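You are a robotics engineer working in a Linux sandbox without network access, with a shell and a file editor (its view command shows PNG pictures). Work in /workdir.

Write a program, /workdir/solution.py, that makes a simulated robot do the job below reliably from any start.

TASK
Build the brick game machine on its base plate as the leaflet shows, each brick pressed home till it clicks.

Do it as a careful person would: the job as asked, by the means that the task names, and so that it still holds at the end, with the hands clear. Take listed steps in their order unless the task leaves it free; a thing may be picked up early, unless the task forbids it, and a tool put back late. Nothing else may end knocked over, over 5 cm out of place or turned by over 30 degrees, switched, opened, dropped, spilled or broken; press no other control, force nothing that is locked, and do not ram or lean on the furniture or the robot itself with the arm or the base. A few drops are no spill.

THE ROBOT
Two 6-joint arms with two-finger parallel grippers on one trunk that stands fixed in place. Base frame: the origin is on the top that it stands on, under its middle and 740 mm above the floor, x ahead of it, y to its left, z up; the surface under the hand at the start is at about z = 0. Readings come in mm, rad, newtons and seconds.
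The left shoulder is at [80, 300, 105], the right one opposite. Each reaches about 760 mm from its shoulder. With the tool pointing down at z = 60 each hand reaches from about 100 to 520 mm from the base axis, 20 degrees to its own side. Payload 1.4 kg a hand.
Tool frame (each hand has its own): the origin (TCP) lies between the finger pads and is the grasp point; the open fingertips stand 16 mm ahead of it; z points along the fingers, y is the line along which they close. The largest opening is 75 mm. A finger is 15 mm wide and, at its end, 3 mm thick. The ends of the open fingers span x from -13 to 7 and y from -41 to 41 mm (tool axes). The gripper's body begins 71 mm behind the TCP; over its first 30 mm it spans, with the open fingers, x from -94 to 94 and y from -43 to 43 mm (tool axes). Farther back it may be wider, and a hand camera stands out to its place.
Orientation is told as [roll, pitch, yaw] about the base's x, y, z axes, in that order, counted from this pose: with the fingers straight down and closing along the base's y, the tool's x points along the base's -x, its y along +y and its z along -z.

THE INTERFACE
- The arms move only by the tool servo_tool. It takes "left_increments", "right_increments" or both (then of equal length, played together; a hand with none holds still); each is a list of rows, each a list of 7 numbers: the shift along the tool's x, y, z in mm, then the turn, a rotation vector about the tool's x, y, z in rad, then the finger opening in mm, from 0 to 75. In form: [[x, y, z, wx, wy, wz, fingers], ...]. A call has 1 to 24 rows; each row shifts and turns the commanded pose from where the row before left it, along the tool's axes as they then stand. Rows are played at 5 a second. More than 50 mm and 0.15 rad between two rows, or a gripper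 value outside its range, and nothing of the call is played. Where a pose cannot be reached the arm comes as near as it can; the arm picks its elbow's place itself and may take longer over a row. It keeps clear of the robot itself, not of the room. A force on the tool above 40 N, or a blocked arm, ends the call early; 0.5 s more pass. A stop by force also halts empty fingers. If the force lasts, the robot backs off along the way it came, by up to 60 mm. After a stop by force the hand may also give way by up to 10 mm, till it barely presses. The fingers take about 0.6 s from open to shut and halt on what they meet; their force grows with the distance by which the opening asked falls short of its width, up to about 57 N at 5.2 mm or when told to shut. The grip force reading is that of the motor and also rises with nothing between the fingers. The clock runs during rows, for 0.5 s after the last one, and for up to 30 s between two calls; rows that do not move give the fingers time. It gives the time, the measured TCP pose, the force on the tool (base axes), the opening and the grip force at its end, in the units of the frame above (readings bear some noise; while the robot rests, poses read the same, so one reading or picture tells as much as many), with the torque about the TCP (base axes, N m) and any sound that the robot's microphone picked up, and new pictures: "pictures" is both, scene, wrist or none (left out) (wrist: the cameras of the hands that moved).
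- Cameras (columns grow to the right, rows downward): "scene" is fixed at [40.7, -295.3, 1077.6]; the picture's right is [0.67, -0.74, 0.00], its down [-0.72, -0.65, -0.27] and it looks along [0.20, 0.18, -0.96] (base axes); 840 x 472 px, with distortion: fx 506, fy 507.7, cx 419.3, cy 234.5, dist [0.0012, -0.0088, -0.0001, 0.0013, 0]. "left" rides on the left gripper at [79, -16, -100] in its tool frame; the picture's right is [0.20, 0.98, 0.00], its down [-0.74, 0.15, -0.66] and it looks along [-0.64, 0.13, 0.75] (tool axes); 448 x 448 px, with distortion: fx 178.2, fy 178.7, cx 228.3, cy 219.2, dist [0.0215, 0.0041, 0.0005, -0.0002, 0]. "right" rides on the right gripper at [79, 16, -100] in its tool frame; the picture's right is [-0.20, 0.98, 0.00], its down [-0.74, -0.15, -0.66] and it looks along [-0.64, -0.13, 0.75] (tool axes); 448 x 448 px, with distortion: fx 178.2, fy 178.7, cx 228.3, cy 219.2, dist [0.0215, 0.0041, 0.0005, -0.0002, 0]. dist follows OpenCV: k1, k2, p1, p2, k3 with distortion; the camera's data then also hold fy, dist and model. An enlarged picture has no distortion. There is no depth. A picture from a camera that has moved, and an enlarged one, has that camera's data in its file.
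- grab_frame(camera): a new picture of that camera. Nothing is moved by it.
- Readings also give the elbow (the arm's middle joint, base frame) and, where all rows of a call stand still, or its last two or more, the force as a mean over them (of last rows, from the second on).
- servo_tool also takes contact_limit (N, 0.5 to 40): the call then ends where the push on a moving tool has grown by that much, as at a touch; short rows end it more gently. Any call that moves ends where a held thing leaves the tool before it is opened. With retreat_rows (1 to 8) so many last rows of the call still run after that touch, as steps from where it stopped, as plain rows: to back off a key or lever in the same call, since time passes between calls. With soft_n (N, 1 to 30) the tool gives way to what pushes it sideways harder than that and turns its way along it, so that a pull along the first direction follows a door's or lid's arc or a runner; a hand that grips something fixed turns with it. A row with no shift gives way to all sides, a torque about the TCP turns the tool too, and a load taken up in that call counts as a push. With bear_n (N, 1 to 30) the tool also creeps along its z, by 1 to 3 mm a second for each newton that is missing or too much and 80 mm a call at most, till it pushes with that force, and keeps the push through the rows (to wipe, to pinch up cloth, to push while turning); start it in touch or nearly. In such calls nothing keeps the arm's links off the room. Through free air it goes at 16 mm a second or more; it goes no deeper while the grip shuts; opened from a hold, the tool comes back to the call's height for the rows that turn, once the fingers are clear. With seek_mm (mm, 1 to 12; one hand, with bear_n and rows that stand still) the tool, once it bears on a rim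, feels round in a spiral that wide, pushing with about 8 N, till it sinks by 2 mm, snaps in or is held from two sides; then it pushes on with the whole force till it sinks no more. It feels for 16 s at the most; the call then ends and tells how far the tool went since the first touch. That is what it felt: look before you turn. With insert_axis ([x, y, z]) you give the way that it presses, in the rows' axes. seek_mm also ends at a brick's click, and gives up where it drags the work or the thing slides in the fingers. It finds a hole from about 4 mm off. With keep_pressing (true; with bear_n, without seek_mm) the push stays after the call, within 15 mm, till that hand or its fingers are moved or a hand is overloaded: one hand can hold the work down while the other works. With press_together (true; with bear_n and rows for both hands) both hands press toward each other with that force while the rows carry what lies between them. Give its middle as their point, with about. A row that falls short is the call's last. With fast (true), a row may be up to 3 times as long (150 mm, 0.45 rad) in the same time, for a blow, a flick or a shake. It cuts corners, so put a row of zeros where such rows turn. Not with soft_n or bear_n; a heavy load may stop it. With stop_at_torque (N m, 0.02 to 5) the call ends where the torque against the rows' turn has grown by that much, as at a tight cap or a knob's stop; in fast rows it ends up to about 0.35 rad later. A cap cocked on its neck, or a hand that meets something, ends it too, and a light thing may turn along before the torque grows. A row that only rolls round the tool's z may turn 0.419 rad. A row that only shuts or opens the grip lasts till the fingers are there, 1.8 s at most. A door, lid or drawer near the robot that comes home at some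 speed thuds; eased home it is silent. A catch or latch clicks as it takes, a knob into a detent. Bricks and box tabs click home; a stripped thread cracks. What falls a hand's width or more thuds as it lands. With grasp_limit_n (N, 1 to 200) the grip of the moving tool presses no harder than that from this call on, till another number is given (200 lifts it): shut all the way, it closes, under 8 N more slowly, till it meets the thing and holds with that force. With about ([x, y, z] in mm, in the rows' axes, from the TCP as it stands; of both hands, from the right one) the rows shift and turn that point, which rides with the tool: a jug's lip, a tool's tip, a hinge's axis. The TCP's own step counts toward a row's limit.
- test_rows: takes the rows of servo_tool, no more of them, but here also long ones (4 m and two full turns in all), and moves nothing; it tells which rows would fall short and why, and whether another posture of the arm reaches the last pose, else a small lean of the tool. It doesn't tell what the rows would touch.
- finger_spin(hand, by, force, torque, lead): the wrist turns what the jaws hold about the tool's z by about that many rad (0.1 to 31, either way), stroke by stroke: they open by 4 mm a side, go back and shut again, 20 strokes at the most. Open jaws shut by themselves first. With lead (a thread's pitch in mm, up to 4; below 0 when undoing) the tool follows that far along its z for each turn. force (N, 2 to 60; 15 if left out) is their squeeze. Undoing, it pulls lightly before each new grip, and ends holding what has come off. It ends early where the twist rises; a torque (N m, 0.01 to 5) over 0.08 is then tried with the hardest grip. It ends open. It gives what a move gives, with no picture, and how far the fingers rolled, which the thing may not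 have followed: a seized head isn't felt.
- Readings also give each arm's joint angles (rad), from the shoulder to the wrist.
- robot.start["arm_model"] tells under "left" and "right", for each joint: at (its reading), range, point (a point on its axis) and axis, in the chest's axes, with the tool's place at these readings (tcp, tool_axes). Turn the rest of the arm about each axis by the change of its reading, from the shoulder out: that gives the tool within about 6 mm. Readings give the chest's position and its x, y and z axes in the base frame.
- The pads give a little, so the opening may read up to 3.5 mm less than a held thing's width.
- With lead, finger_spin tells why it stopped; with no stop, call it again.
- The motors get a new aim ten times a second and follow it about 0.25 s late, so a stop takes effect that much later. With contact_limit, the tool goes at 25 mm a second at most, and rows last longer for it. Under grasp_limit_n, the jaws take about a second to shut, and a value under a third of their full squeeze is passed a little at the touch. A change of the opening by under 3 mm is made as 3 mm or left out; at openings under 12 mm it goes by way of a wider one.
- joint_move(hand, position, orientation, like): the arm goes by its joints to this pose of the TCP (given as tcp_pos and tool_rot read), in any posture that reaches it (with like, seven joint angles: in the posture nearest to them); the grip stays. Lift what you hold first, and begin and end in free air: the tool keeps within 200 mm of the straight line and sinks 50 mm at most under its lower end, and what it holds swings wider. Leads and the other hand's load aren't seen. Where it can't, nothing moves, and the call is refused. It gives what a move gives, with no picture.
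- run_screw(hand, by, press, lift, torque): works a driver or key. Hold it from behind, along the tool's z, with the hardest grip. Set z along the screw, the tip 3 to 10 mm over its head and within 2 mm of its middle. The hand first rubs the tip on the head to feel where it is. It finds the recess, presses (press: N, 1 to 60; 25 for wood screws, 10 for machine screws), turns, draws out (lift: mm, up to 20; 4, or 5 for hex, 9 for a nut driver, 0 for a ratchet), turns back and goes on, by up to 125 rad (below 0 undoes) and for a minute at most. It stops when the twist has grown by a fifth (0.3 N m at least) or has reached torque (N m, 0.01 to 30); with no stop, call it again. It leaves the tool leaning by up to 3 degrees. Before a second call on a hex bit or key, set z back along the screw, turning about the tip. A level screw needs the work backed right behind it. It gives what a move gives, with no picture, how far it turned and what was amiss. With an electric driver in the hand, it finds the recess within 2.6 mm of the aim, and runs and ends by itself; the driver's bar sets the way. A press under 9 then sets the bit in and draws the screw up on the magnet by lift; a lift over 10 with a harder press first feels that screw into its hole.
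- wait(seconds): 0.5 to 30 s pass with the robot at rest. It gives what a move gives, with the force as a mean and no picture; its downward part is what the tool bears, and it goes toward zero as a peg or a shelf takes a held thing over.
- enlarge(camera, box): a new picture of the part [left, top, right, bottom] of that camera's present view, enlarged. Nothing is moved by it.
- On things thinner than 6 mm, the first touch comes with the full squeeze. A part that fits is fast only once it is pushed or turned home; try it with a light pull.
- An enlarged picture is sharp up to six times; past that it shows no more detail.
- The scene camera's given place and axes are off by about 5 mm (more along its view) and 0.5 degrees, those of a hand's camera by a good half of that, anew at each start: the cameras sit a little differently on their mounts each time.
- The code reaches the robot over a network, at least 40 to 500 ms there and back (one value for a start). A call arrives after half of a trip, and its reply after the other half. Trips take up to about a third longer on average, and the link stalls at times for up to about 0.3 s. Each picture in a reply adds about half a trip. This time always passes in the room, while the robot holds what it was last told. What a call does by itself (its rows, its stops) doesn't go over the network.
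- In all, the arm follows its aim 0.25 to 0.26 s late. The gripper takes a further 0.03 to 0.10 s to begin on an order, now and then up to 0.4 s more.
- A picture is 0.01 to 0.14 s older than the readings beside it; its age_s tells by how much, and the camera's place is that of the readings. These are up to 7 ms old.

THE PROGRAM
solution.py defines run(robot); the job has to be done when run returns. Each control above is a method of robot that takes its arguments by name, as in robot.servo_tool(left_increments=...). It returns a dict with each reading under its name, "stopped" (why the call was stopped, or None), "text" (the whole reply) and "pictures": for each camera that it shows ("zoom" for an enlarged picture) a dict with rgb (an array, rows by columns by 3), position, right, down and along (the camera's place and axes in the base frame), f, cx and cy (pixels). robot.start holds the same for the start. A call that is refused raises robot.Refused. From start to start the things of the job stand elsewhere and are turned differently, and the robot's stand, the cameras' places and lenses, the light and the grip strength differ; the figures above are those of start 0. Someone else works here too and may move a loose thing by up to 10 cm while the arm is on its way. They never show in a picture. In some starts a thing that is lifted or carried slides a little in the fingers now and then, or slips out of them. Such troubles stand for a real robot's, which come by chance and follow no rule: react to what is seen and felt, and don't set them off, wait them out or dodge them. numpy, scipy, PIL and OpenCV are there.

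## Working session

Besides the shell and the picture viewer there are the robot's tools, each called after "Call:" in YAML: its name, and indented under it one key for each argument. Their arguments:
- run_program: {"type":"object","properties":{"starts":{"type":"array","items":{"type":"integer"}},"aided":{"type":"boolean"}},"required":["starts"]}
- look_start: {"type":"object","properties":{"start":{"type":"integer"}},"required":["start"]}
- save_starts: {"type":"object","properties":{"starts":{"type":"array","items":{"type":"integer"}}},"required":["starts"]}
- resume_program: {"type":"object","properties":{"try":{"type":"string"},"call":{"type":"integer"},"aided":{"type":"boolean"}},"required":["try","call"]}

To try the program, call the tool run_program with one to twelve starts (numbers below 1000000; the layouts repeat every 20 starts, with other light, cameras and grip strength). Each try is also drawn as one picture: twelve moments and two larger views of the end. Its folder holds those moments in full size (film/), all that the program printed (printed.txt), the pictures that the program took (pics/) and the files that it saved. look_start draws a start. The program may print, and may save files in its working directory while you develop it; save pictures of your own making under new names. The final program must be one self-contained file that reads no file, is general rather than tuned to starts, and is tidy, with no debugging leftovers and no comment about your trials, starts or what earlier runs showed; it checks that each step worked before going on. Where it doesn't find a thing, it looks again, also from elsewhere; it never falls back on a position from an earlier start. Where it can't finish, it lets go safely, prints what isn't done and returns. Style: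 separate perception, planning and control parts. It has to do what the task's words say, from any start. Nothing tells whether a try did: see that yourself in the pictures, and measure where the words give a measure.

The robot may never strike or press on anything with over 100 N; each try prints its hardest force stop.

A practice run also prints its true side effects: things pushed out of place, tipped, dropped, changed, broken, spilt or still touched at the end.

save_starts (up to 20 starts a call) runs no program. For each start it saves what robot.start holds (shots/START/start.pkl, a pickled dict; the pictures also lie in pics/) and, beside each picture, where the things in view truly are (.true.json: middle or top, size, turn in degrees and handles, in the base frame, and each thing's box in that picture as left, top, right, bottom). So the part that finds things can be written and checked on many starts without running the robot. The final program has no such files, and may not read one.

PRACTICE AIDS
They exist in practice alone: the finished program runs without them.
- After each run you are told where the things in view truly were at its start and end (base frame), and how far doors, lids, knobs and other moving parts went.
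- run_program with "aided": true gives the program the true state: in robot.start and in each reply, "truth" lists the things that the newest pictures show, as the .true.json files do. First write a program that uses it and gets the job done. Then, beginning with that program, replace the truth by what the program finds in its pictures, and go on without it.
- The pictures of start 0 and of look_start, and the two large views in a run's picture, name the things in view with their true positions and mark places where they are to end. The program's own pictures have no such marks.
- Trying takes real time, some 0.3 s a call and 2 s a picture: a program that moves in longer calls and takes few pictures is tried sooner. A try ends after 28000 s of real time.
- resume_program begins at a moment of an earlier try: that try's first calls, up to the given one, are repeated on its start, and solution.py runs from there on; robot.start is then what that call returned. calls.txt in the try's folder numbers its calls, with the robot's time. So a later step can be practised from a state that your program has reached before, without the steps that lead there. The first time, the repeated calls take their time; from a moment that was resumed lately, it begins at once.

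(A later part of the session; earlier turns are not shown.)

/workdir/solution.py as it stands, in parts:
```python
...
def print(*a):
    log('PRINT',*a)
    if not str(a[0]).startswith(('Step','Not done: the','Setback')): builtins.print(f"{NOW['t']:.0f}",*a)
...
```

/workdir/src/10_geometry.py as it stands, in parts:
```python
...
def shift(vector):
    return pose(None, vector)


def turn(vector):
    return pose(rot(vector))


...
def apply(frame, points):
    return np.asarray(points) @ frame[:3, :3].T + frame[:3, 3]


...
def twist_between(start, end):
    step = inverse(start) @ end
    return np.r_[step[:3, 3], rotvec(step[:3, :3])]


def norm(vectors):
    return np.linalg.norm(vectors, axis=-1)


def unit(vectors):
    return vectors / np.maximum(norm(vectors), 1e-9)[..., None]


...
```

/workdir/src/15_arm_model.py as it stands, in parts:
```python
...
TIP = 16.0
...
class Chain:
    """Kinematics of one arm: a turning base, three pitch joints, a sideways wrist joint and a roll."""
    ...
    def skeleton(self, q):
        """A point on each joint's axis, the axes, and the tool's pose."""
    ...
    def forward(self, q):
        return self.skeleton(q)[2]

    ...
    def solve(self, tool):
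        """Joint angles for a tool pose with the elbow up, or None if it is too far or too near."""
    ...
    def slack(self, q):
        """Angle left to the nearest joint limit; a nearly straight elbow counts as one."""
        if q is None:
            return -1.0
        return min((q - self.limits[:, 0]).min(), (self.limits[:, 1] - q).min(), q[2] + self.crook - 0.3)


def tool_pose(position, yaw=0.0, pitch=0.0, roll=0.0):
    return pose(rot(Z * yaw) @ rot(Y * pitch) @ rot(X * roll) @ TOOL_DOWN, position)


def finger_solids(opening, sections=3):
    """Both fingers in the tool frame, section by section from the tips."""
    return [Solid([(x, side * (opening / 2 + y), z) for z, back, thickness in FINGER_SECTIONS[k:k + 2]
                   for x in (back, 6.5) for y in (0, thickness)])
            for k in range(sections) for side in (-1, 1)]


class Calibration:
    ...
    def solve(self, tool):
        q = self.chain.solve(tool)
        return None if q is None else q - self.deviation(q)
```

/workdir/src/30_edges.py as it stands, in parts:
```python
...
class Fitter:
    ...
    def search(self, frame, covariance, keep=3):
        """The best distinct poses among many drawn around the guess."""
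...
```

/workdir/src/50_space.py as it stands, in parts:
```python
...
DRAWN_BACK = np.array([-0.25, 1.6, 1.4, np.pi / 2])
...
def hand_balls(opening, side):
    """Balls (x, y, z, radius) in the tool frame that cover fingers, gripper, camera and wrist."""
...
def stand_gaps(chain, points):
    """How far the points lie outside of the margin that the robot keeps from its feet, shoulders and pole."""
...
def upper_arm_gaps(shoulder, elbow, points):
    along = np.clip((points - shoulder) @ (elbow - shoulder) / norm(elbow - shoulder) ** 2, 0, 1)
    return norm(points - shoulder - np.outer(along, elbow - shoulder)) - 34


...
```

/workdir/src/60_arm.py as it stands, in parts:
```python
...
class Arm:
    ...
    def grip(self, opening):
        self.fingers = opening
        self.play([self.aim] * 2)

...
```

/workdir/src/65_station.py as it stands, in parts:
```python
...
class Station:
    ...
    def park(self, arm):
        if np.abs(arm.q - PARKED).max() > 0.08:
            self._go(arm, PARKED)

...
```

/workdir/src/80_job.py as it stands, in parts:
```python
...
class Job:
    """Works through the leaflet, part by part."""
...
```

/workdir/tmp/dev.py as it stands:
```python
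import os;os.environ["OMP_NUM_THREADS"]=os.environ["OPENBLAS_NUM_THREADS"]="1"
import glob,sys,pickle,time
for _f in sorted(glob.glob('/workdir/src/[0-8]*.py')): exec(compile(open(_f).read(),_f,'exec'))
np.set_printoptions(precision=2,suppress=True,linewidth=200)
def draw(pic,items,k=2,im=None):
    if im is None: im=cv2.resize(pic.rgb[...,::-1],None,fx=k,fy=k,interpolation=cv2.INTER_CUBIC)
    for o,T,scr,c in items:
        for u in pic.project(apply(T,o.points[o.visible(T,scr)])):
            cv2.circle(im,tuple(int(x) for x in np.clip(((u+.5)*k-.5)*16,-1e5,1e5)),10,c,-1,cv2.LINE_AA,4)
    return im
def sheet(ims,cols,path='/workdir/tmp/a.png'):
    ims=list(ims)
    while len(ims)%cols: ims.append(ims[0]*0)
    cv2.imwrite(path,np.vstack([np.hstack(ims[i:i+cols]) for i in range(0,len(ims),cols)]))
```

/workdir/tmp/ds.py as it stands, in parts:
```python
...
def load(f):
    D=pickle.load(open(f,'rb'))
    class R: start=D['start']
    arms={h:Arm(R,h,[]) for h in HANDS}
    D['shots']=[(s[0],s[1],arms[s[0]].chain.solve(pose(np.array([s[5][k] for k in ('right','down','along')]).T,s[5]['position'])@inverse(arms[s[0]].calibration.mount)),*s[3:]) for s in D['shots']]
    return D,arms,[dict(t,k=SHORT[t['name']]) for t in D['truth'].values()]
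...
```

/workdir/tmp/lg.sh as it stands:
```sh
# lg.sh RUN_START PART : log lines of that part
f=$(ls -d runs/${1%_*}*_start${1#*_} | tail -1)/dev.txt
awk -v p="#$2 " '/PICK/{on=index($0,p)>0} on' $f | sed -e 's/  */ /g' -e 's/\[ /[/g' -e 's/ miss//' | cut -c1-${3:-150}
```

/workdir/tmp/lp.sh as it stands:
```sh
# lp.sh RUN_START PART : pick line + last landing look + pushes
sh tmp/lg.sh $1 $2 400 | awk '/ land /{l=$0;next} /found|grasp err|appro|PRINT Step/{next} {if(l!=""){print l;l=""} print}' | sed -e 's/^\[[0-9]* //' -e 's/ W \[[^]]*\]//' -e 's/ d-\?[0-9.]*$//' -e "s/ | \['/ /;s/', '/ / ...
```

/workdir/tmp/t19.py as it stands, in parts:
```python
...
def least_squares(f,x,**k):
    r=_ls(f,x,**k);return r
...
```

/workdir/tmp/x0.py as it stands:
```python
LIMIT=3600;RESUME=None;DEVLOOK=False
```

```bash
cd /workdir && sh tmp/lp.sh 034_275 15 130 | grep -v "^ *c[0-9]* v[0-9]*\] *tip" | head -20; sh tmp/lp.sh 034_275 15 130 | grep tip | head -8;  sh tmp/lp.sh 034_275 16 130 | head -16; echo; sh tmp/lp.sh 034_272 15 | head -30; sh tmp/lp.sh 034_270 10 | head -16
```

```text
c1079 v292] PICK [243. -347. 21.] y84 t1 s0.89 right own 74 cost 7.7 facing 2 pitch -0.60 studs False skew 0.00 None
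c1091 v295] held 14.7 0.72 [0.16 -0.18 -1.11 -0.24 0.22 0.04]
c1109 v301] land 0 [-0.07 -0.09 3.32 0.02 0.15 0. ] 0.74 0.67 F [-6.3 -4.6 -2.1] [-0.5 -0.9]
c1111 v302] push 3.5 [-0.03 -0.12 3.36 0.02 0.15 0.04] 0.75 0.67 F [-4.6 -2.7 0.5] [-0.5 -0.9]
c1113 v303] push 9.0 [-0.07 -0.09 2.96 0. 0.09 0.03] 0.75 0.66 F [-2.8 -1.1 6.7] [-0.2 -0.8]
c1115 v304] push 12.0 [-0.09 -0.12 -0.09 -0.41 0.04 0.04] 0.71 0.67 F [-6.6 -7.6 15.5] [0.1 -0.8]
c1117 v305] push 15.0 [-0.08 -0.07 -0.12 -0.3 -0.01 -0.01] 0.70 0.66 F [-6.1 -3.7 12.3] [0.2 -0.8]
c1122 v305] SEATED purple 1x4 brick
c1142 v306] FINGERTIP purple 1x4 brick [0. 24. 126.] False
c1160 v307] FINGERTIP purple 1x4 brick [-16. 24. 126.] False
c1178 v308] FINGERTIP purple 1x4 brick [16. 24. 126.] False
c1196 v309] FINGERTIP black 2x4 plate [-0. -24. 74.] False
c1214 v310] FINGERTIP black 2x4 plate [-16. -24. 74.] False
c1235 v311] FINGERTIP black 2x4 plate [16. -24. 74.] False
c1235 v311] inspect_model
c1132 v306] tip 4.0 F [-6.6 -8. 0.5] [-1. 23.5 125.2]
c1133 v306] tip 9.0 F [-6.5 -7.9 5.7] [-1.3 22.4 124.1]
c1134 v306] tip 14.0 F [-4.3 -6. 13.1] [-1.2 21.6 123.5]
c1135 v306] tip 19.0 F [-2. -2.9 20.2] [-1. 21. 122.7]
c1136 v306] tip 24.0 F [-4. -5.1 21. ] [-0. 20. 116.9]
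c1153 v307] tip 4.0 F [-4.3 -6.9 1. ] [-16.3 23.7 126. ]
c1154 v307] tip 9.0 F [-1.4 -1.7 9.7] [-16.2 22.4 124.6]
c1155 v307] tip 14.0 F [-5. -8.4 11.7] [-16.3 22.2 124.1]
c1242 v313] PICK [455. -232. 21.] y141 t1 s0.81 right own 196 cost 8.8 facing 3 pitch -0.60 studs False skew 0.00 None
c1255 v316] held 62.8 0.73 [-0.14 -0.29 -2.26 0.25 0.39 -0.11]
c1274 v322] land 0 [0.11 0.02 3.37 -0.12 0.13 0.45] 0.78 0.63 F [-3.3 -5.6 0.4] [-0.4 -0.8]
c1276 v323] push 3.5 [0.11 -0.05 3.28 -0.16 0.09 0.56] 0.79 0.63 F [-4. -6. 1.1] [-0.4 -0.8]
c1278 v324] push 9.0 [0.13 0.02 3.08 -0.22 0.15 0.5 ] 0.79 0.63 F [-1.1 -2.6 9.6] [-0.3 -1. ]
c1280 v325] push 12.0 [0.14 0.02 2.13 -0.11 0.24 0.54] 0.79 0.64 F [-1.5 -0.8 12.8] [-0.2 -1.1]
c1282 v326] push 15.0 [0.1 0.03 2.03 -0.18 0.32 0.36] 0.81 0.63 F [-1.3 -2.1 15.3] [-0.1 -1.2]
c1284 v327] push 18.0 [0.16 -0.02 1.39 0. 0.45 0.4 ] 0.79 0.63 F [-2.9 -3.2 18.9] [0.1 -1.3]
c1286 v328] push 21.0 [0.14 0.03 0.92 -0.06 0.96 0.44] 0.78 0.64 F [-3.2 -4.8 19.3] [0.5 -1.6]
c1288 v329] push 24.0 [0.12 0.01 0.74 -0.21 1.08 0.45] 0.79 0.64 F [-4.2 -5.9 22.5] [1.1 -2. ]
c1290 v330] push 27 [0.14 0.05 0.8 -0.19 1.1 0.42] 0.79 0.62 F [-3.4 -4.9 24.3] [1.3 -2.1]
c1296 v330] SEATED yellow 2x4 brick
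c1309 v331] tip 4.0 F [-4.7 -6.5 1.8] [-0.2 6.6 126.1]
c1310 v331] tip 9.0 F [-3.2 -4.9 7.1] [-0.1 6. 125.4]
c1311 v331] HEARD click press_with_fingertips press
c1311 v331] tip 14.0 F [-2.1 -1.2 14.5] [0.6 5.4 123.9]

c889 v255] PICK [157. -347. 15.] y77 t1 s0.85 right own 9 cost 12.6 facing 2 pitch 0.45 studs False skew 0.00 
c910 v261] held 14.8 0.67 [-0.13 -0.01 -0.05 -0.6 -0.43 -0.31]
c942 v274] land 0 [0.85 0.46 4.99 0.5 -1.07 -0.52] 0.58 0.71 F [-6.2 -1.7 2.8] [-0.2 -0.5]
c944 v275] push 3.5 [0.9 0.32 5.04 -0.08 -0.99 -0.17] 0.57 0.71 F [-4.5 -0.3 1.8] [-0. -0.5]
c946 v276] push 9.0 [0.95 0.25 5.06 0.8 -1.31 0.01] 0.61 0.70 F [-4.8 -0.4 7.7] [0.4 -0.5]
c948 v277] push 12.0 [0.9 0.43 5.06 0.62 -1.02 -0.53] 0.59 0.72 F [-3.8 -1. 11.7] [0.5 -0.5]
c950 v278] push 15.0 [0.92 0.4 5. 0.85 -0.91 -0.49] 0.59 0.72 F [-4.4 -1.3 15.3] [0.7 -0.6]
c953 v278] offset [-0.15 -0.15] after [0.86 0.46]
c979 v291] land 0 [-0.14 -0.35 3.92 0.9 1.45 -0.32] 0.53 0.67 F [-3.1 -0.8 1.2] [-0. -0.6]
c981 v292] push 3.5 [-0.28 -0.76 3.26 -0.56 1.29 0.28] 0.55 0.67 F [-5. -1.4 2. ] [0.1 -0.6]
c983 v293] push 9.0 [0.35 -0.94 3.16 -1.18 0.55 0.36] 0.56 0.70 F [-2.7 0.2 8.5] [0.2 -0.6]
c985 v294] push 12.0 [0.13 -0.99 3.09 -1.33 0.48 0.25] 0.55 0.69 F [-4. -1.7 11.3] [0.5 -0.7]
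c987 v295] push 15.0 [0.2 -0.84 3.19 -0.87 1.37 0.42] 0.56 0.70 F [-2. -0.5 15. ] [0.5 -0.7]
c990 v295] offset [-0.3 0. ] after [0.41 -0.98]
c1018 v308] land 0 [0.82 1.33 4.49 -1.18 0.99 0.25] 0.60 0.70 F [-4.7 -1. 2.6] [0.2 -0.9]
c1019 v308] offset [-0.3 0. ] after [0.41 -0.98]
c1034 v315] land 0 [0.01 0.21 3.77 -0.32 0.45 0. ] 0.57 0.70 F [-5.3 -1.2 1.3] [-0.2 -0.9]
c1036 v316] push 3.5 [-0.09 0.1 3.63 -0.76 0.02 0.21] 0.63 0.70 F [-4.6 -1.6 1. ] [-0. -0.9]
c1038 v317] push 9.0 [0.09 -0.01 2.89 -0.89 0.48 0.26] 0.56 0.71 F [-4.7 -3. 7.4] [0.3 -0.9]
c1040 v318] push 12.0 [-0.14 -0.63 0.59 -2.13 0.97 0.29] 0.58 0.71 F [-3.6 -0.8 10.8] [0.4 -0.9]
c1042 v319] push 15.0 [0.25 -0. 0.66 -0.36 0.14 0.3 ] 0.58 0.70 F [-4. -1.8 14.7] [0.5 -0.9]
c1044 v320] push 18.0 [0.27 0.02 0.63 -0.28 -0.12 0.23] 0.59 0.71 F [-3.6 -0.9 18.4] [0.7 -1. ]
c1049 v320] SEATED purple 1x4 brick
c1060 v321] tip 4.0 F [-5.9 -3.5 0.8] [-0.6 23.9 125.2]
c1061 v321] tip 9.0 F [-3.1 -3.2 8. ] [-0.7 23.7 124.9]
c1062 v321] HEARD click press_with_fingertips press
c1062 v321] tip 14.0 F [-2.9 -1.9 11.9] [-1. 23.7 124.1]
c1063 v321] tip 19.0 F [-2.4 -1.9 18.9] [-1.1 23.5 123.4]
c1069 v321] FINGERTIP purple 1x4 brick [0. 24. 126.] True
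c646 v198] PICK [304. -413. 21.] y-88 t1 s0.94 right own 96 cost 2.8 facing 1 pitch -0.15 studs False skew 0.0
c657 v201] held 62.7 0.70 [0.09 0.35 -1.88 0.03 -0.3 0.3 ]
c671 v206] land 0 [-0.07 0.16 3.58 0.19 -0.22 0.1 ] 0.80 0.76 F [-4.9 -1.7 -0.9] [0.2 -0.7]
c673 v207] push 3.5 [-0.07 0.18 3.33 0.25 -0.25 0.15] 0.80 0.76 F [-5.2 -2.1 3. ] [0.3 -0.7]
c675 v208] push 17.0 [-0.09 0.16 2.59 0.02 -0.26 0.23] 0.80 0.76 F [-2.4 -1.5 15.6] [0.6 -0.7]
c677 v209] push 22.0 [-0.02 0.1 0.14 -0.81 -0.59 0.05] 0.79 0.76 F [-3.1 -1.6 21. ] [0.7 -0.7]
c679 v210] push 27.0 [0.06 0.13 0.16 -0.59 -0.94 -0.39] 0.80 0.76 F [-3.5 -1.2 24.3] [1.3 -1.4]
c685 v210] SEATED teal sloped brick
c694 v211] tip 4.0 F [-2.6 -0.3 1.7] [-0.3 -0.8 83.4]
c695 v211] tip 9.0 F [-5.2 -2. 7.9] [0.3 -2.7 80.5]
c696 v211] tip 14.0 F [-2.4 0.5 12.6] [1.7 -6.9 76.5]
c697 v211] HEARD click press_with_fingertips press
c697 v211] STOPPED stopped in row 5 (right hand): the force on the tool passed its limit at 40 N (the readings
c697 v211] PRINT Setback: the right arm was stopped: stopped in row 5 (right hand): the force on the tool pass
c699 v211] HEARD pop free_hand grip
c713 v212] tip 4.0 F [-3. -0.1 1.5] [-14.8 0.4 83.6]
```

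```bash
cd /workdir && ls -la runs/033_start4 runs/032* | head -30; tail -45 runs/033_start4/solution.py; sed -n 1,58p src/15_arm_model.py; python3 -c "
import pickle;s=pickle.load(open('shots/4/start.pkl','rb'));print([j['range'] for j in s['arm_model']['right']['joints']] if 'joints' in s['arm_model']['right'] else s['arm_model']['right'].keys())"
```

```text
runs/033_start4:
total 4484
drwxr-xr-x  2 agent agent    4096 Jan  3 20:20 .
drwxr-xr-x 93 agent agent    4096 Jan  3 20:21 ..
-rw-r--r--  1 agent agent   19276 Jan  1  1970 calls.txt
-rw-r--r--  1 agent agent       0 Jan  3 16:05 dev.txt
-rw-r--r--  1 agent agent 1019372 Jan  1  1970 film.png
-rw-r--r--  1 agent agent       0 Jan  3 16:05 printed.txt
-rw-r--r--  1 agent agent  127826 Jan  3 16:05 solution.py
-rw-r--r--  1 agent agent 3411815 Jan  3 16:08 tr.pkl
@wrapm(Job,'prepare')
def _(o,j):
    if RESUME is None: return o(j)
    R=pickle.load(open(f'/workdir/runs/{RESUME[0]}/rec.pkl','rb'));restore(j,R['snaps'][RESUME[1]]);NOW['call']=RESUME[1];return True
for _n in ('look_around','search_table','find_model','inspect_model'):
    @wrapm(Station,_n)
    def _(o,*a,_n=_n):
        log(_n);return o(*a)
JOB=[];SNAPS={}
@wrapm(Job,'__init__')
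def _(o,j,r): o(j,r);JOB.append(j)
def snap():
    j=JOB[0];w=j.world
    SNAPS[NOW['call']]=pickle.loads(pickle.dumps(dict(arms=[dict(aim=a.aim,push=a.push,bands=a.bands,stiction=a.stiction,fingers=a.fingers,given_mount=a.given_mount,mount=a.calibration.mount,offsets=a.calibration.offsets,q=a.q) for a in j.arms],board=w.board.low,model=(w.model.frame,len(w.model.shape.parts)),pieces=[(p.kind.name,p.frame) for p in w.pieces])))
def restore(j,S):
    for a,d in zip(j.arms,S['arms']):
        d=dict(d);a.calibration.mount=d.pop('mount');a.calibration.offsets=d.pop('offsets');a.__dict__.update(d)
    w=j.world;w.board=Board(S['board'],S['board']+BOARD_SIZE);w.model=Thing(model_shape(LEAFLET[:S['model'][1]]),S['model'][0]);K={k.name:k for k in KIT}
    w.pieces=[Thing(piece_shape(K[n]),f,.8) for n,f in S['pieces']]
@wrapm(None,'run')
def _(o,robot):
    try: o(Spy(robot))
    except KeyboardInterrupt: print('LIMIT')
    except Exception: print(traceback.format_exc()[-900:])
    finally:
        builtins.print('built',17-len(JOB[0].missing),'t',round(NOW['t']),'cpu',round(time.process_time()));REC['snaps']=SNAPS;REC['start']=robot.start;pickle.dump(REC,open('rec.pkl','wb'))
LIMIT=9e9;RESUME=None;DEVLOOK=False
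def run(robot):
    j=Job(robot);st=j.station
    for a in j.arms: st.park(a)
    R=pickle.load(open('/workdir/tmp/cand.pkl','rb'));out=[]
    k=int(abs(robot.start['left_tcp_pos'][2]*10+robot.start['pictures']['left']['f']*100))
    R=sorted(R,key=lambda r:(r[2],r[5]))
    for r in R:
        s,xy,hand,q,q2,op=r[:6];a=[b for b in j.arms if b.hand==hand][0]
        if a.fingers!=op:
            if abs(a.fingers-op)<4: a.grip(60)
            a.grip(op)
        mid=np.r_[q2[0],PARKED[1:5],q2[5]]
        Q=[*np.linspace(a.aim,mid,3),*np.linspace(mid,q2,4)[1:]];Q+=[Q[-1]+.85*a.lead(Q[-1]-mid),q2,q,q+a.lead(q-q2),q,q+a.lead(a.SHOULDER)]
        P=[a.chain.forward(x) for x in Q]
        try: x=robot.test_rows(**{a.hand+'_increments':[[*twist_between(u,v).tolist(),op] for u,v in zip(P,P[1:])]})
        except robot.Refused as e: out.append((r,Q,a.opening,'REF'+str(e)));continue
        out.append((r,Q,a.opening,x['text']))
    pickle.dump((robot.start,out),open('tr.pkl','wb'))


# =============================================================================
# Models of the arms and grippers
# =============================================================================

HANDS = {"left": 1, "right": -1}
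MOVING_JOINTS = [0, 1, 3, 4, 5, 6]
JOINT_STIFFNESS = np.array([80, 80, 80, 10, 10, 10]) * 1e3
TOOL_DOWN = np.diag([-1.0, 1.0, -1.0])
FULL_OPENING = 75.0
TIP = 16.0
PADS = (TIP - 3) * Z
FINGER_SECTIONS = [(TIP, -5.5, 2.4), (-7.0, -23.3, 6.8), (-42.0, -58.0, 23.0), (-52.0, -95.0, 28.0)]


class Chain:
    """Kinematics of one arm: a turning base, three pitch joints, a sideways wrist joint and a roll."""

    def __init__(self, model, chest, side):
        at = np.array(model["at"])[MOVING_JOINTS]
        base, shoulder, elbow, wrist, hinge, roll = np.array(model["point"])[MOVING_JOINTS] + chest
        hinge_axis = unit(np.array(model["axis"][MOVING_JOINTS[4]]))
        crossing = hinge + hinge_axis * ((roll - hinge) @ hinge_axis)
        self.mirror = -side
        self.limits = np.array(model["range"])[MOVING_JOINTS]
        self.base = np.r_[base[:2], shoulder[2]]
        self.shoulder = norm(shoulder - self.base)
        self.upper_arm, self.forearm, self.wrist = norm(elbow - shoulder), norm(wrist - elbow), norm(crossing - wrist)
        self.crook = np.arccos((wrist - elbow)[2] / self.forearm) - at[1] - at[2]
        self.tool = np.array(model["tool_axes"]) @ (np.array(model["tcp"]) + chest - crossing)

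    def skeleton(self, q):
        """A point on each joint's axis, the axes, and the tool's pose."""
        facing = rot(Z * self.mirror * q[0])
        ahead, across = facing[:, 0], facing[:, 1]
        points = [self.base, self.base + ahead * self.shoulder]
        for length, angle in ((self.upper_arm, q[1]), (self.forearm, q[1] + q[2] + self.crook),
                              (self.wrist, q[1] + q[2] + q[3])):
            points.append(points[-1] + length * (ahead * np.sin(angle) + Z * np.cos(angle)))
        wrist = facing @ rot(Y * (q[1] + q[2] + q[3]))
        tool = wrist @ rot(X * self.mirror * (q[4] - np.pi / 2)) @ rot(Z * self.mirror * q[5])
        axes = [Z * self.mirror, across, across, across, wrist[:, 0] * self.mirror, tool[:, 2] * self.mirror]
        return np.array(points + points[-1:]), np.array(axes), pose(tool, points[-1] + tool @ self.tool)

    def forward(self, q):
        return self.skeleton(q)[2]

    def jacobian(self, q, point=ORIGIN):
        """How a point of the tool frame moves and turns with the joints, in base axes."""
        points, axes, tool = self.skeleton(q)
        return np.c_[np.cross(axes, apply(tool, point) - points), axes].T

    def solve(self, tool):
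        """Joint angles for a tool pose with the elbow up, or None if it is too far or too near."""
        x, y, z = apply(tool, -self.tool) - self.base
        bearing = np.arctan2(y, x)
        local = rot(-Z * bearing) @ tool[:3, :3]
dict_keys(['at', 'range', 'point', 'axis', 'slides', 'tcp', 'tool_axes'])ls: cannot access 'runs/032*': No such file or directory
```

```bash
cd /workdir && cp -r src tmp/src_034 && cat mk.sh && cat > tmp/x.py <<'E'
LIMIT=9e9;RESUME=None;DEVLOOK=False
def run(robot):
    j=Job(robot);st=j.station
    for a in j.arms: st.park(a)
    a=j.arms[1];out=[];rg=np.random.default_rng(1)
    for op,n in ((0,330),(46,270)):
        a.grip(op);a.grip(op);k=0
        while k<n:
            b=rg.choice([0,0,.4,-.4,.8,-.8,1.2,-1.2,-1.5]);h=rg.choice([4,12,23]);pitch=rg.uniform(-.1,1.1);roll=rg.choice([0,0,.4,-.4,.8,-.8,1.57,-1.57]);sw=rg.choice([0,0,.4,-.4])
            r0=105 if abs(b)<.5 else 125 if abs(b)<1 else 165
            Q=[]
            for r in r0-3.5*np.arange(19):
                T=tool_pose([*(a.chain.base[:2]+r*np.array([np.cos(b),np.sin(b)])),0],b,pitch,sw)@turn(Z*roll)@shift(-TIP*Z)
                T[2,3]+=h-min(apply(T,s.corners)[:,2].min() for s in finger_solids(op,1))
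                q=a.chain.solve(T)
                if a.chain.slack(q)<.03:break
                Q.append(q)
            if len(Q)<12:continue
            k+=1;mid=np.r_[Q[0][0],DRAWN_BACK,Q[0][5]]
            Q=[*np.linspace(a.aim,mid,3),*np.linspace(mid,Q[0],4)[1:-1],*Q]
            P=[a.chain.forward(x) for x in Q]
            try: x=robot.test_rows(**{a.hand+'_increments':[[*twist_between(u,v).tolist(),op] for u,v in zip(P,P[1:])]})['text']
            except robot.Refused as e: x='REF'+str(e)
            out.append(((b,h,pitch,roll,sw,r0),Q,a.opening,x))
    pickle.dump((robot.start['arm_model'],robot.start['chest position'],out),open('tr.pkl','wb'))
E
sh mk.sh
```

```text
cat src/[0-8]*.py tmp/xlib.py tmp/x.py > solution.py
```

Call:
run_program:
  starts: [4]

```text
start 4: the program ran to its end; ended at 92 s after 608 calls; force stops 0; side effects: none; picture: runs/035_start4/film.png
truly, at the start (base frame, mm): grey base plate middle [381.0, -220.0, 14.0], turned -79.0 degrees; purple two-by-four brick middle [344.0, 196.0, 17.0], turned -180.0 degrees; purple two-by-four brick middle [508.0, 108.0, 21.0], turned -21.0 degrees; black two-by-two brick middle [340.0, 131.0, 21.0], turned 77.0 degrees; purple two-by-four brick middle [457.0, 201.0, 18.0], turned 73.0 degrees; purple one-by-two brick middle [94.0, -429.0, 12.0], turned 9.0 degrees; purple one-by-two brick middle [135.0, -310.0, 12.0], turned 59.0 degrees; purple two-by-four brick middle [489.0, -247.0, 21.0], turned -84.0 degrees; purple two-by-four brick middle [363.0, -84.0, 21.0], turned 48.0 degrees; purple one-by-four brick middle [151.0, -543.0, 12.0], turned 91.0 degrees; teal two-by-four sloped brick middle [418.0, -545.0, 21.0], turned -175.0 degrees; black two-by-four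 building plate middle [383.0, -462.0, 14.0], turned 125.0 degrees; red round brick middle [113.0, -54.0, 12.0], turned 41.0 degrees; white one-by-two building plate middle [154.0, -9.0, 5.0], turned -173.0 degrees; teal two-by-four brick middle [359.0, -343.0, 21.0], turned 89.0 degrees; yellow two-by-four brick middle [347.0, -557.0, 21.0], turned -9.0 degrees
truly, at the end (base frame, mm): grey base plate middle [381.0, -220.0, 14.0], turned -79.0 degrees; purple two-by-four brick middle [344.0, 196.0, 17.0], turned -180.0 degrees; purple two-by-four brick middle [508.0, 108.0, 21.0], turned -21.0 degrees; black two-by-two brick middle [340.0, 131.0, 21.0], turned 77.0 degrees; purple two-by-four brick middle [457.0, 201.0, 18.0], turned 73.0 degrees; purple one-by-two brick middle [94.0, -429.0, 12.0], turned 9.0 degrees; purple one-by-two brick middle [135.0, -310.0, 12.0], turned 59.0 degrees; purple two-by-four brick middle [489.0, -247.0, 21.0], turned -84.0 degrees; purple two-by-four brick middle [363.0, -84.0, 21.0], turned 48.0 degrees; purple one-by-four brick middle [151.0, -543.0, 12.0], turned 91.0 degrees; teal two-by-four sloped brick middle [418.0, -545.0, 21.0], turned -175.0 degrees; black two-by-four building plate middle [383.0, -462.0, 14.0], turned 125.0 degrees; red round brick middle [113.0, -54.0, 12.0], turned 41.0 degrees; white one-by-two building plate middle [154.0, -9.0, 5.0], turned -173.0 degrees; teal two-by-four brick middle [359.0, -343.0, 21.0], turned 89.0 degrees; yellow two-by-four brick middle [347.0, -557.0, 21.0], turned -9.0 degrees
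```

```bash
cd /workdir && cp tmp/x0.py tmp/x.py && cat > tmp/t51.py <<'E'
exec(open('/workdir/tmp/dev.py').read())
import re,collections
M,C,out=pickle.load(open('runs/035_start4/tr.pkl','rb'));ch=Chain(M['right'],np.round(C),-1)
D=[]
for p,Q,op,x in out:
    m=re.search(r"short: rows? ([\d, ]+)",x);rows=[int(r) for r in re.findall(r'\d+',m[1])] if m else []
    rows=[r for r in rows if r>=5];first=min(rows) if rows else None
    D.append((p,Q,op,first,x))
if __name__=='__main__':
    print(ch.base,ch.limits,ch.tool,ch.wrist)
    print(D[0][4][:600]);print(collections.Counter(w for d in D for w in set(re.findall(r'row \d+: ([^;]*);',d[4]))))
    for b in (0,.4):
      for h in (4,23):
        print('b',b,'h',h)
        for p,Q,op,f,x in sorted([d for d in D if d[0][0]==b and d[0][1]==h and d[2]<5],key=lambda d:d[0][2])[:22]:
            q=Q[f-1] if f else Q[-1]
            c=np.concatenate([apply(ch.forward(q),s.corners) for s in finger_solids(op,1)]);c=c[np.argsort(c[:,2])[:8]]
            print('  ',np.array(p[2:5]),'r',None if f==5 else p[5]-3.5*((f or len(Q))-6),'' if f else 'free',round(norm(c[:,:2]-ch.base[:2]).min()))
E
python3 tmp/t51.py
```

```text
[  60. -300.  105.] [[-2.58  3.02]
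 [-1.54  2.06]
 [ 0.03  3.05]
 [-1.54  1.54]
 [ 0.03  3.11]
 [-2.06  2.06]] [ 44.04  -0.01 166.34] 73.95770691784259
right hand would fall short: row 23 (row 23: the arm would meet the robot's body; short by 4.0 mm and 0.0 rad; no clear posture reaches the last pose from here)
Counter({"the arm would meet the robot's body": 495})
b 0 h 4
   [-0.04  1.57  0.  ] r None  164
   [-0.04  0.8   0.4 ] r None  158
   [-0.02  0.    0.  ] r None  160
   [ 0.06  0.   -0.4 ] r None  163
   [ 0.11 -0.8   0.  ] r 101.5  95
   [ 0.14 -0.4   0.  ] r None  165
   [ 0.16 -0.8  -0.4 ] r None  163
   [ 0.24 -0.4  -0.4 ] r None  165
   [0.24 1.57 0.4 ] r 80.5  78
   [ 0.28 -1.57  0.4 ] r 80.5  78
   [0.3 0.4 0. ] r 70.0  63
   [0.33 0.   0.  ] r None  169
   [ 0.37 -0.4   0.  ] r None  169
   [0.4 0.  0. ] r None  169
   [0.41 0.   0.4 ] r None  168
   [ 0.46 -0.4  -0.4 ] r 101.5  95
   [ 0.46 -1.57  0.  ] r 63.0  61
   [0.48 0.   0.  ] r 98.0  92
   [ 0.48  0.   -0.4 ] r 63.0  57
   [ 0.48 -0.8   0.  ] r 59.5  54
   [ 0.51 -0.8   0.4 ] r 49.0  43
   [ 0.53 -0.4  -0.4 ] r 94.5  89
b 0 h 23
   [-0.08  0.   -0.4 ] r None  155
   [ 0.03 -1.57 -0.4 ] r 91.0  89
   [0.05 0.   0.  ] r None  158
   [0.09 0.8  0.  ] r 80.5  74
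   [0.11 0.8  0.  ] r 80.5  74
   [ 0.18 -0.8   0.  ] r 94.5  88
   [ 0.23 -0.4  -0.4 ] r None  160
   [0.26 0.   0.  ] r None  163
   [0.28 1.57 0.  ] r 80.5  78
   [ 0.37 -1.57 -0.4 ] r 63.0  60
   [ 0.38 -0.8   0.  ] r 70.0  64
   [ 0.42  0.   -0.4 ] r 45.5  39
   [ 0.46 -0.8  -0.4 ] r 84.0  79
   [ 0.46 -0.4   0.  ] r 91.0  85
   [ 0.48 -0.4   0.  ] r 87.5  81
   [0.68 0.   0.  ] r 73.5  78
   [0.71 1.57 0.  ] r 42.0 free 41
   [0.73 1.57 0.  ] r 42.0 free 41
   [ 0.83  0.   -0.4 ] r 45.5  49
   [ 0.92 -0.8   0.  ] r 45.5  44
   [0.95 0.4  0.  ] r 45.5  48
   [0.99 0.   0.  ] r 49.0  52
b 0.4 h 4
   [0.09 1.57 0.4 ] r 91.0  89
   [0.1 0.8 0. ] r 80.5  74
   [ 0.21 -1.57 -0.4 ] r 84.0  81
   [ 0.25 -0.8  -0.4 ] r None  165
   [ 0.28 -1.57  0.  ] r 80.5  78
   [ 0.34 -1.57  0.  ] r 73.5  71
   [0.43 0.   0.  ] r 105.0  99
   [ 0.43 -0.4   0.  ] r 105.0  99
   [ 0.6   1.57 -0.4 ] r 49.0  46
   [0.71 0.8  0.4 ] r 42.0 free 42
   [ 0.82 -1.57  0.  ] r 45.5  44
   [0.84 1.57 0.  ] r 42.0 free 41
   [ 0.95 -0.4  -0.4 ] r 49.0  50
   [ 1.  -0.4  0. ] r 42.0 free 44
   [ 1.07  0.   -0.4 ] r 42.0 free 44
b 0.4 h 23
   [-0.03  0.   -0.4 ] r None  156
   [ 0.18  0.   -0.4 ] r 56.0  49
   [0.28 0.8  0.  ] r 66.5  61
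   [ 0.39 -0.8   0.4 ] r 59.5  53
   [ 0.49 -0.4   0.4 ] r 73.5  67
   [ 0.63 -0.4   0.  ] r 73.5  68
   [ 0.69  0.8  -0.4 ] r 45.5  40
   [ 0.72 -0.4   0.4 ] r 52.5  47
   [ 0.76 -1.57  0.4 ] r 42.0 free 39
   [ 0.78  0.8  -0.4 ] r 45.5  40
   [0.78 0.   0.4 ] r 66.5  70
   [0.86 0.4  0.4 ] r 45.5  47
   [ 0.87  0.   -0.4 ] r 49.0  52
```

```bash
cd /workdir && cat > tmp/t52.py <<'E'
__name__='x';exec(open('/workdir/tmp/t51.py').read())
B=[(p,(Q[f-1]+Q[f])/2,op) for p,Q,op,f,x in D if f and f>5]
FREE=[(p,Q[-1],op) for p,Q,op,f,x in D if f is None];BAD=[(p,Q[4],op) for p,Q,op,f,x in D if f==5]
# row k (1-based) ends at Q[k]
BAD=[(p,Q[5],op) for p,Q,op,f,x in D if f==5]
print(len(B),len(FREE),len(BAD))
def comps(q,op):
    hb=hand_balls(round(op),-1);(_,sh,el,*_),ax,T=ch.skeleton(q);P=apply(T,hb[:,:3]);r=hb[:,3]
    x,y,z=P.T;a,s=np.abs(x-60),np.abs(np.abs(y)-300);by=lambda *e:np.sqrt(sum(np.maximum(k,0)**2 for k in e))
    obs=dict(foot=by(a-38,s-102,z-10)-r,col=by(np.hypot(a,s)-38,z-130)-r,up=upper_arm_gaps(sh,el,P)-r)
    n=len(hb);g=dict(tip=hb[:,2]>-10,mid=(hb[:,2]<=-10)&(hb[:,2]>-35),root=(hb[:,2]<=-35)&(hb[:,2]>-60),body=(hb[:,2]<=-60)&(np.arange(n)<n-6),w1=np.arange(n)==n-6,w2=np.arange(n)==n-5,w3=np.arange(n)==n-4,cam=np.arange(n)>=n-3)
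    return {(o,k):v[m].min() for o,v in obs.items() for k,m in g.items()}
CB=[comps(q,op) for p,q,op in B];CF=[comps(q,op) for p,q,op in FREE];K=list(CB[0])
A=np.array([[c[k] for k in K] for c in CB+CF])
for k,col in zip(K,A.T): print(k,np.percentile(col,[0,1,3,10,25]).round())
E
python3 tmp/t52.py
```

```text
402 105 93
('foot', 'tip') [-0. -0. -0.  1.  6.]
('foot', 'mid') [11. 13. 18. 26. 32.]
('foot', 'root') [17. 24. 31. 43. 51.]
('foot', 'body') [29. 38. 48. 60. 69.]
('foot', 'w1') [ 69.  78.  88. 100. 109.]
('foot', 'w2') [ 96. 107. 116. 129. 138.]
('foot', 'w3') [133. 145. 153. 166. 175.]
('foot', 'cam') [ 60.  77.  87.  99. 116.]
('col', 'tip') [-1.  0.  0.  3. 17.]
('col', 'mid') [ 9. 13. 14. 19. 26.]
('col', 'root') [15. 17. 18. 21. 30.]
('col', 'body') [13. 16. 18. 23. 37.]
('col', 'w1') [43. 49. 54. 63. 80.]
('col', 'w2') [53. 62. 64. 76. 94.]
('col', 'w3') [ 81.  91.  93. 105. 120.]
('col', 'cam') [ 3.  9. 13. 21. 33.]
('up', 'tip') [11. 16. 21. 30. 41.]
('up', 'mid') [ 8.  9. 12. 18. 30.]
('up', 'root') [ 3.  5.  6.  9. 20.]
('up', 'body') [-1.  1.  3. 10. 22.]
('up', 'w1') [37. 41. 44. 52. 67.]
('up', 'w2') [48. 54. 57. 65. 78.]
('up', 'w3') [70. 77. 79. 88. 98.]
('up', 'cam') [-7. -6. -5. -1.  6.]
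```

```bash
cd /workdir && cat > tmp/t53.py <<'E'
__name__='x';exec(open('/workdir/tmp/t51.py').read())
S=[((Q[f-1]+Q[f])/2,op,0) for p,Q,op,f,x in D if f and f>5]+[(Q[-1],op,1) for p,Q,op,f,x in D if f is None]+[(Q[5],op,-1) for p,Q,op,f,x in D if f==5]
lab=np.array([s[2] for s in S]);OP=np.array([s[1] for s in S])
SK=[ch.skeleton(s[0]) for s in S];T=np.array([k[2] for k in SK]);SH=np.array([k[0][1] for k in SK]);EL=np.array([k[0][2] for k in SK]);AX=np.array([k[1][1] for k in SK])
HB=np.array([hand_balls(round(o),-1) for o in OP]);n=HB.shape[1];z=HB[0,:,2]
by=lambda *e:np.sqrt(sum(np.maximum(k,0)**2 for k in e))+np.minimum(np.max(e,0),0)
def model(v,full=False):
    hb=HB.copy();r=hb[...,3]
    r[:,:n-22]+=np.interp(-z[:n-22],[-16,9,29,52],v[0:4]);r[:,n-22:n-3]+=v[4];r[:,n-3:]+=v[5]
    hb[:,n-3,:3]+=v[6:9]
    P=np.einsum('nij,nkj->nki',T[:,:3,:3],hb[...,:3])+T[:,None,:3,3]
    x,y,zz=np.moveaxis(P,-1,0);a,s=np.abs(x-60),np.abs(np.abs(y)-300)
    u=unit(EL-SH);w=np.cross(AX,u);d=P-SH[:,None];du,dw,da=(np.einsum('nki,ni->nk',d,e) for e in (u,w,AX))
    G=np.array([by(a-38,s-102,zz-10)-v[9],by(np.hypot(a,s)-38-v[10],zz-60-v[11]),
       np.sqrt(np.minimum(du-v[17],0)**2+(dw-v[13])**2+np.maximum(np.abs(da)-v[14],0)**2)-34-v[12],
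       np.sqrt(du**2+dw**2+np.maximum(np.abs(da)-v[16],0)**2)-34-v[15]])-r
    return G if full else G.min((0,2))
def res(v):
    g=model(v);return np.r_[np.where(lab==0,g,np.minimum(g*lab,0)),(v-v0)*.15]
v0=np.array([0,3,6,10,10,0,0,0,0,0,0,0,0,0,3,3,3,0.])
if 1:
    g=np.array([min(stand_gaps(ch,apply(t,h[:,:3])).__sub__(h[:,3]).min(),(upper_arm_gaps(a,b,apply(t,h[:,:3]))-h[:,3]).min()) for t,h,a,b in zip(T,HB,SH,EL)]);print('old',np.percentile(g[lab==0],[2,10,50,90,98]))
    v=least_squares(res,v0,loss='soft_l1',f_scale=2).x;g=model(v);print(v);print('new',np.percentile(g[lab==0],[0,2,10,50,90,98,100]),'free',np.percentile(g[lab==1],[0,5,20]),'bad',np.percentile(g[lab==-1],[80,95,100]))
    G=model(v,1)[:,lab==0];o=G.min(2).argmin(0);k=G.min(0).argmin(1)
    print(collections.Counter(zip(o.tolist(),z[k].tolist())).most_common(14))
E
python3 tmp/t53.py
```

```text
old [-19.18 -15.94  -3.84   3.7   11.2 ]
[ -3.89   6.16  10.63   6.24   2.46  25.5   11.49   5.68 -34.67   8.72   4.62   3.79 -67.19  40.06  52.88   0.84   0.79   0.  ]
new [-9.72 -7.75 -3.78  0.56 10.92 21.47 33.44] free [-8.23 -7.43 -5.46] bad [ 0.07 37.45 48.26]
[((2, -107.0), 145), ((0, 16.0), 86), ((3, -70.0), 33), ((3, -52.0), 31), ((3, -29.0), 17), ((3, -42.0), 16), ((0, 9.0), 15), ((1, 16.0), 15), ((0, 13.0), 12), ((0, -9.0), 9), ((3, -120.0), 9), ((0, 4.0), 4), ((0, -18.0), 2), ((2, -120.0), 2)]
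```

```bash
cd /workdir && cat > tmp/t54.py <<'E'
exec(open('/workdir/tmp/t53.py').read().split('if 1:')[0])
PP=[p for p,Q,op,f,x in D if f and f>5]
def model(v,full=False):
    hb=HB.copy();r=hb[...,3]
    r[:,:n-22]+=np.interp(-z[:n-22],[-16,9,29,52],v[0:4]);r[:,n-22:n-6]+=v[4];r[:,n-6:n-3]+=v[16];r[:,n-3]+=v[5];r[:,n-2:]+=v[17]
    hb[:,n-3,:3]+=v[6:9]
    P=np.einsum('nij,nkj->nki',T[:,:3,:3],hb[...,:3])+T[:,None,:3,3]
    x,y,zz=np.moveaxis(P,-1,0);a,s=np.abs(x-60),np.abs(np.abs(y)-300)
    u=unit(EL-SH);w=np.cross(AX,u);d=P-SH[:,None];du,dw,da=(np.einsum('nki,ni->nk',d,e) for e in (u,w,AX))
    G=np.array([by(a-38-v[9],s-102-v[14],zz-10-v[15]),by(np.hypot(a,s)-38-v[10],zz-130-v[11]),
       np.sqrt(np.minimum(du,0)**2+(dw-v[13])**2+da**2)-34-v[12]])-r
    return G if full else G.min((0,2))
v0=np.array([0,3,6,10,10,0,0,0,0,0,0,0,0,0,0,0,0,0.])
def res(v):
    g=model(v);return np.r_[np.where(lab==0,g,np.minimum(g*lab,0)),np.repeat((v-v0)*.1,3)]
v=least_squares(res,v0,loss='cauchy',f_scale=3).x;g=model(v);print(v);print('new',np.percentile(g[lab==0],[0,2,10,25,50,75,90,98,100]),'free',np.percentile(g[lab==1],[0,5,20]),'bad',np.percentile(g[lab==-1],[80,95,100]))
G=model(v,1)[:,lab==0];o=G.min(2).argmin(0);k=G.min(0).argmin(1);gb=g[lab==0]
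for key,c in collections.Counter(zip(o.tolist(),z[k].tolist())).most_common(12):
    m=(o==key[0])&(z[k]==key[1]);print(key,c,np.percentile(gb[m],[0,10,50,90,100]))
for i in np.argsort(-gb)[:30]: print(np.array(PP[i]),round(OP[i]),S[i][0],apply(T[i],TIP*Z).round(),round(gb[i]),o[i],z[k[i]])
E
python3 tmp/t54.py
```

```text
[ -7.04  -6.42  -2.14  -6.04  -8.81   2.47  -8.23   2.61 -21.74   0.     8.08  -0.    18.38  -6.89   6.7   41.37   0.    -0.38]
new [-12.84  -6.42  -3.73  -1.36   0.24   2.83   5.41  10.92  13.66] free [-6.84 -4.25 -2.26] bad [ 0.99 35.95 53.7 ]
(2, -107.0) 143 [-12.84  -5.33  -0.26   5.11   7.79]
(0, 16.0) 68 [-4.28 -2.17  2.09 11.13 13.66]
(2, -70.0) 36 [-4.75 -1.85 -0.02  4.65  5.66]
(2, -52.0) 30 [-3.4  -1.73  0.01  1.69  7.69]
(0, -18.0) 28 [-5.03 -4.04  0.46  6.42  8.79]
(1, 16.0) 22 [-8.07 -0.74  1.6   3.76  4.33]
(2, -29.0) 17 [-2.7  -1.74 -0.63  3.55  6.79]
(0, -29.0) 16 [-3.84 -2.58  0.32  4.26  6.23]
(2, -42.0) 12 [-2.11 -1.33  0.38  3.89  6.36]
(0, -9.0) 7 [-0.87 -0.67  2.87  4.16  4.29]
(0, -2.0) 6 [-3.11 -2.35  0.89  9.06 12.71]
(0, 9.0) 6 [-3.22 -2.7  -1.18  0.56  0.71]
[  0.8   23.     0.53  -0.8    0.   125.  ] 46 [ 0.94  0.07  2.27  1.32  1.5  -0.68] [ 129. -229.   34.] 14 0 16.0
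[  0.8   12.     0.53  -1.57   0.   125.  ] 46 [ 1.03 -0.03  2.35  1.34  1.46 -1.37] [ 129. -229.   25.] 13 0 -2.0
[  1.2   23.     0.33   0.8    0.   165.  ] 46 [ 1.04 -0.09  2.33  1.23  1.62  0.65] [ 100. -197.   30.] 13 0 16.0
[  0.8   23.     0.28  -0.8    0.4  125.  ] 46 [ 0.56 -0.18  2.38  1.31  1.25 -1.04] [ 126. -232.   35.] 13 0 16.0
[  0.8   23.     0.63  -1.57   0.   125.  ] 46 [ 1.02  0.01  2.31  1.44  1.44 -1.39] [ 121. -237.   38.] 13 0 16.0
[  0.8   23.     0.71  -0.8    0.   125.  ] 46 [ 0.93  0.24  2.2   1.4   1.48 -0.7 ] [ 126. -232.   37.] 12 0 16.0
[  0.8    4.     0.49  -0.8    0.4  125.  ] 46 [ 0.6   0.07  2.34  1.29  1.27 -0.99] [ 124. -234.   19.] 12 0 16.0
[ -0.8   12.     0.67   0.4   -0.4  125.  ] 46 [-0.56  0.28  2.24  1.35  1.82  0.59] [ 121. -363.   28.] 12 0 16.0
[ -0.8   23.     0.54   0.    -0.4  125.  ] 46 [-0.47  0.16  2.29  1.32  1.79  0.29] [ 119. -361.   34.] 11 0 16.0
[  0.8   12.     0.51   1.57   0.4  125.  ] 46 [0.18 0.06 2.4  1.32 1.51 1.04] [ 119. -239.   26.] 9 0 16.0
[  0.8   23.     0.64   1.57  -0.4  125.  ] 0 [ 0.97 -0.01  2.39  1.44  1.87  1.71] [ 109. -249.   26.] 9 0 -18.0
[ -0.8    4.     0.57  -1.57   0.   125.  ] 46 [-0.56 -0.03  2.4   1.32  1.44 -1.37] [ 119. -361.   18.] 8 0 16.0
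[  0.8    4.     0.54   1.57   0.   125.  ] 46 [ 0.56 -0.05  2.41  1.31  1.69  1.36] [ 119. -239.   17.] 8 0 16.0
[  0.8   12.     0.6   -1.57   0.4  125.  ] 46 [ 0.64 -0.02  2.36  1.44  1.27 -1.71] [ 117. -242.   28.] 8 0 16.0
[  0.8    4.     0.52  -0.8    0.   125.  ] 46 [ 0.95  0.1   2.33  1.23  1.5  -0.67] [ 126. -232.   15.] 8 0 -18.0
[ -1.5    4.    -0.06   0.    -0.4  165.  ] 46 [-1.1  -0.23  2.47  1.02  1.96  0.44] [  69. -431.   14.] 8 2 -107.0
[ -0.8   23.    -0.05   0.4   -0.4  125.  ] 46 [-0.39 -0.46  2.51  1.22  1.95  0.84] [ 126. -368.   33.] 8 2 -52.0
[ -0.8   23.     0.55   1.57   0.   125.  ] 0 [-1.05 -0.08  2.41  1.35  1.7   1.36] [ 114. -356.   24.] 7 0 -18.0
[ -0.8   12.    -0.01   0.    -0.4  125.  ] 0 [-0.4  -0.21  2.47  1.04  1.94  0.44] [ 146. -388.   13.] 7 2 -107.0
[ -0.8   12.     0.52   1.57  -0.4  125.  ] 46 [-0.63 -0.1   2.4   1.42  1.88  1.73] [ 117. -358.   27.] 7 2 -29.0
[ -1.5    4.    -0.05   0.    -0.4  165.  ] 0 [-1.1  -0.2   2.49  0.98  1.96  0.43] [  69. -431.    5.] 7 2 -107.0
[  0.8   23.    -0.04   0.    -0.4  125.  ] 0 [ 1.22 -0.28  2.46  1.1   1.95  0.46] [ 143. -214.   24.] 6 2 -107.0
[ -0.8   23.     0.71   0.     0.   125.  ] 46 [-0.8   0.29  2.24  1.32  1.57  0.  ] [ 119. -361.   27.] 6 0 16.0
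[  0.8   23.     0.27  -0.4    0.4  125.  ] 0 [ 0.5  -0.12  2.41  1.23  1.27 -0.7 ] [ 124. -234.   25.] 6 2 -107.0
[ -1.5    4.     0.69  -1.57   0.   165.  ] 46 [-1.32  0.26  2.15  1.42  1.46 -1.43] [  69. -428.   20.] 6 0 16.0
[  0.8   23.     0.18  -0.8    0.4  125.  ] 46 [ 0.54 -0.29  2.43  1.28  1.23 -1.07] [ 126. -232.   34.] 6 2 -42.0
[ -1.2    4.     0.17  -0.4   -0.4  165.  ] 46 [-0.8   0.04  2.32  1.09  1.87  0.01] [ 110. -429.   13.] 6 2 -107.0
[  0.8    4.     0.15   1.57  -0.4  125.  ] 0 [ 1.04 -0.43  2.58  1.24  1.92  1.82] [ 129. -229.    7.] 6 0 -29.0
[  1.2   23.     0.61  -1.57   0.   165.  ] 46 [ 1.39  0.12  2.18  1.44  1.46 -1.41] [ 105. -184.   37.] 6 0 16.0
[ -0.8    4.     0.01   0.    -0.4  125.  ] 0 [-0.4  -0.18  2.48  1.01  1.93  0.43] [ 146. -388.    5.] 6 2 -107.0
```

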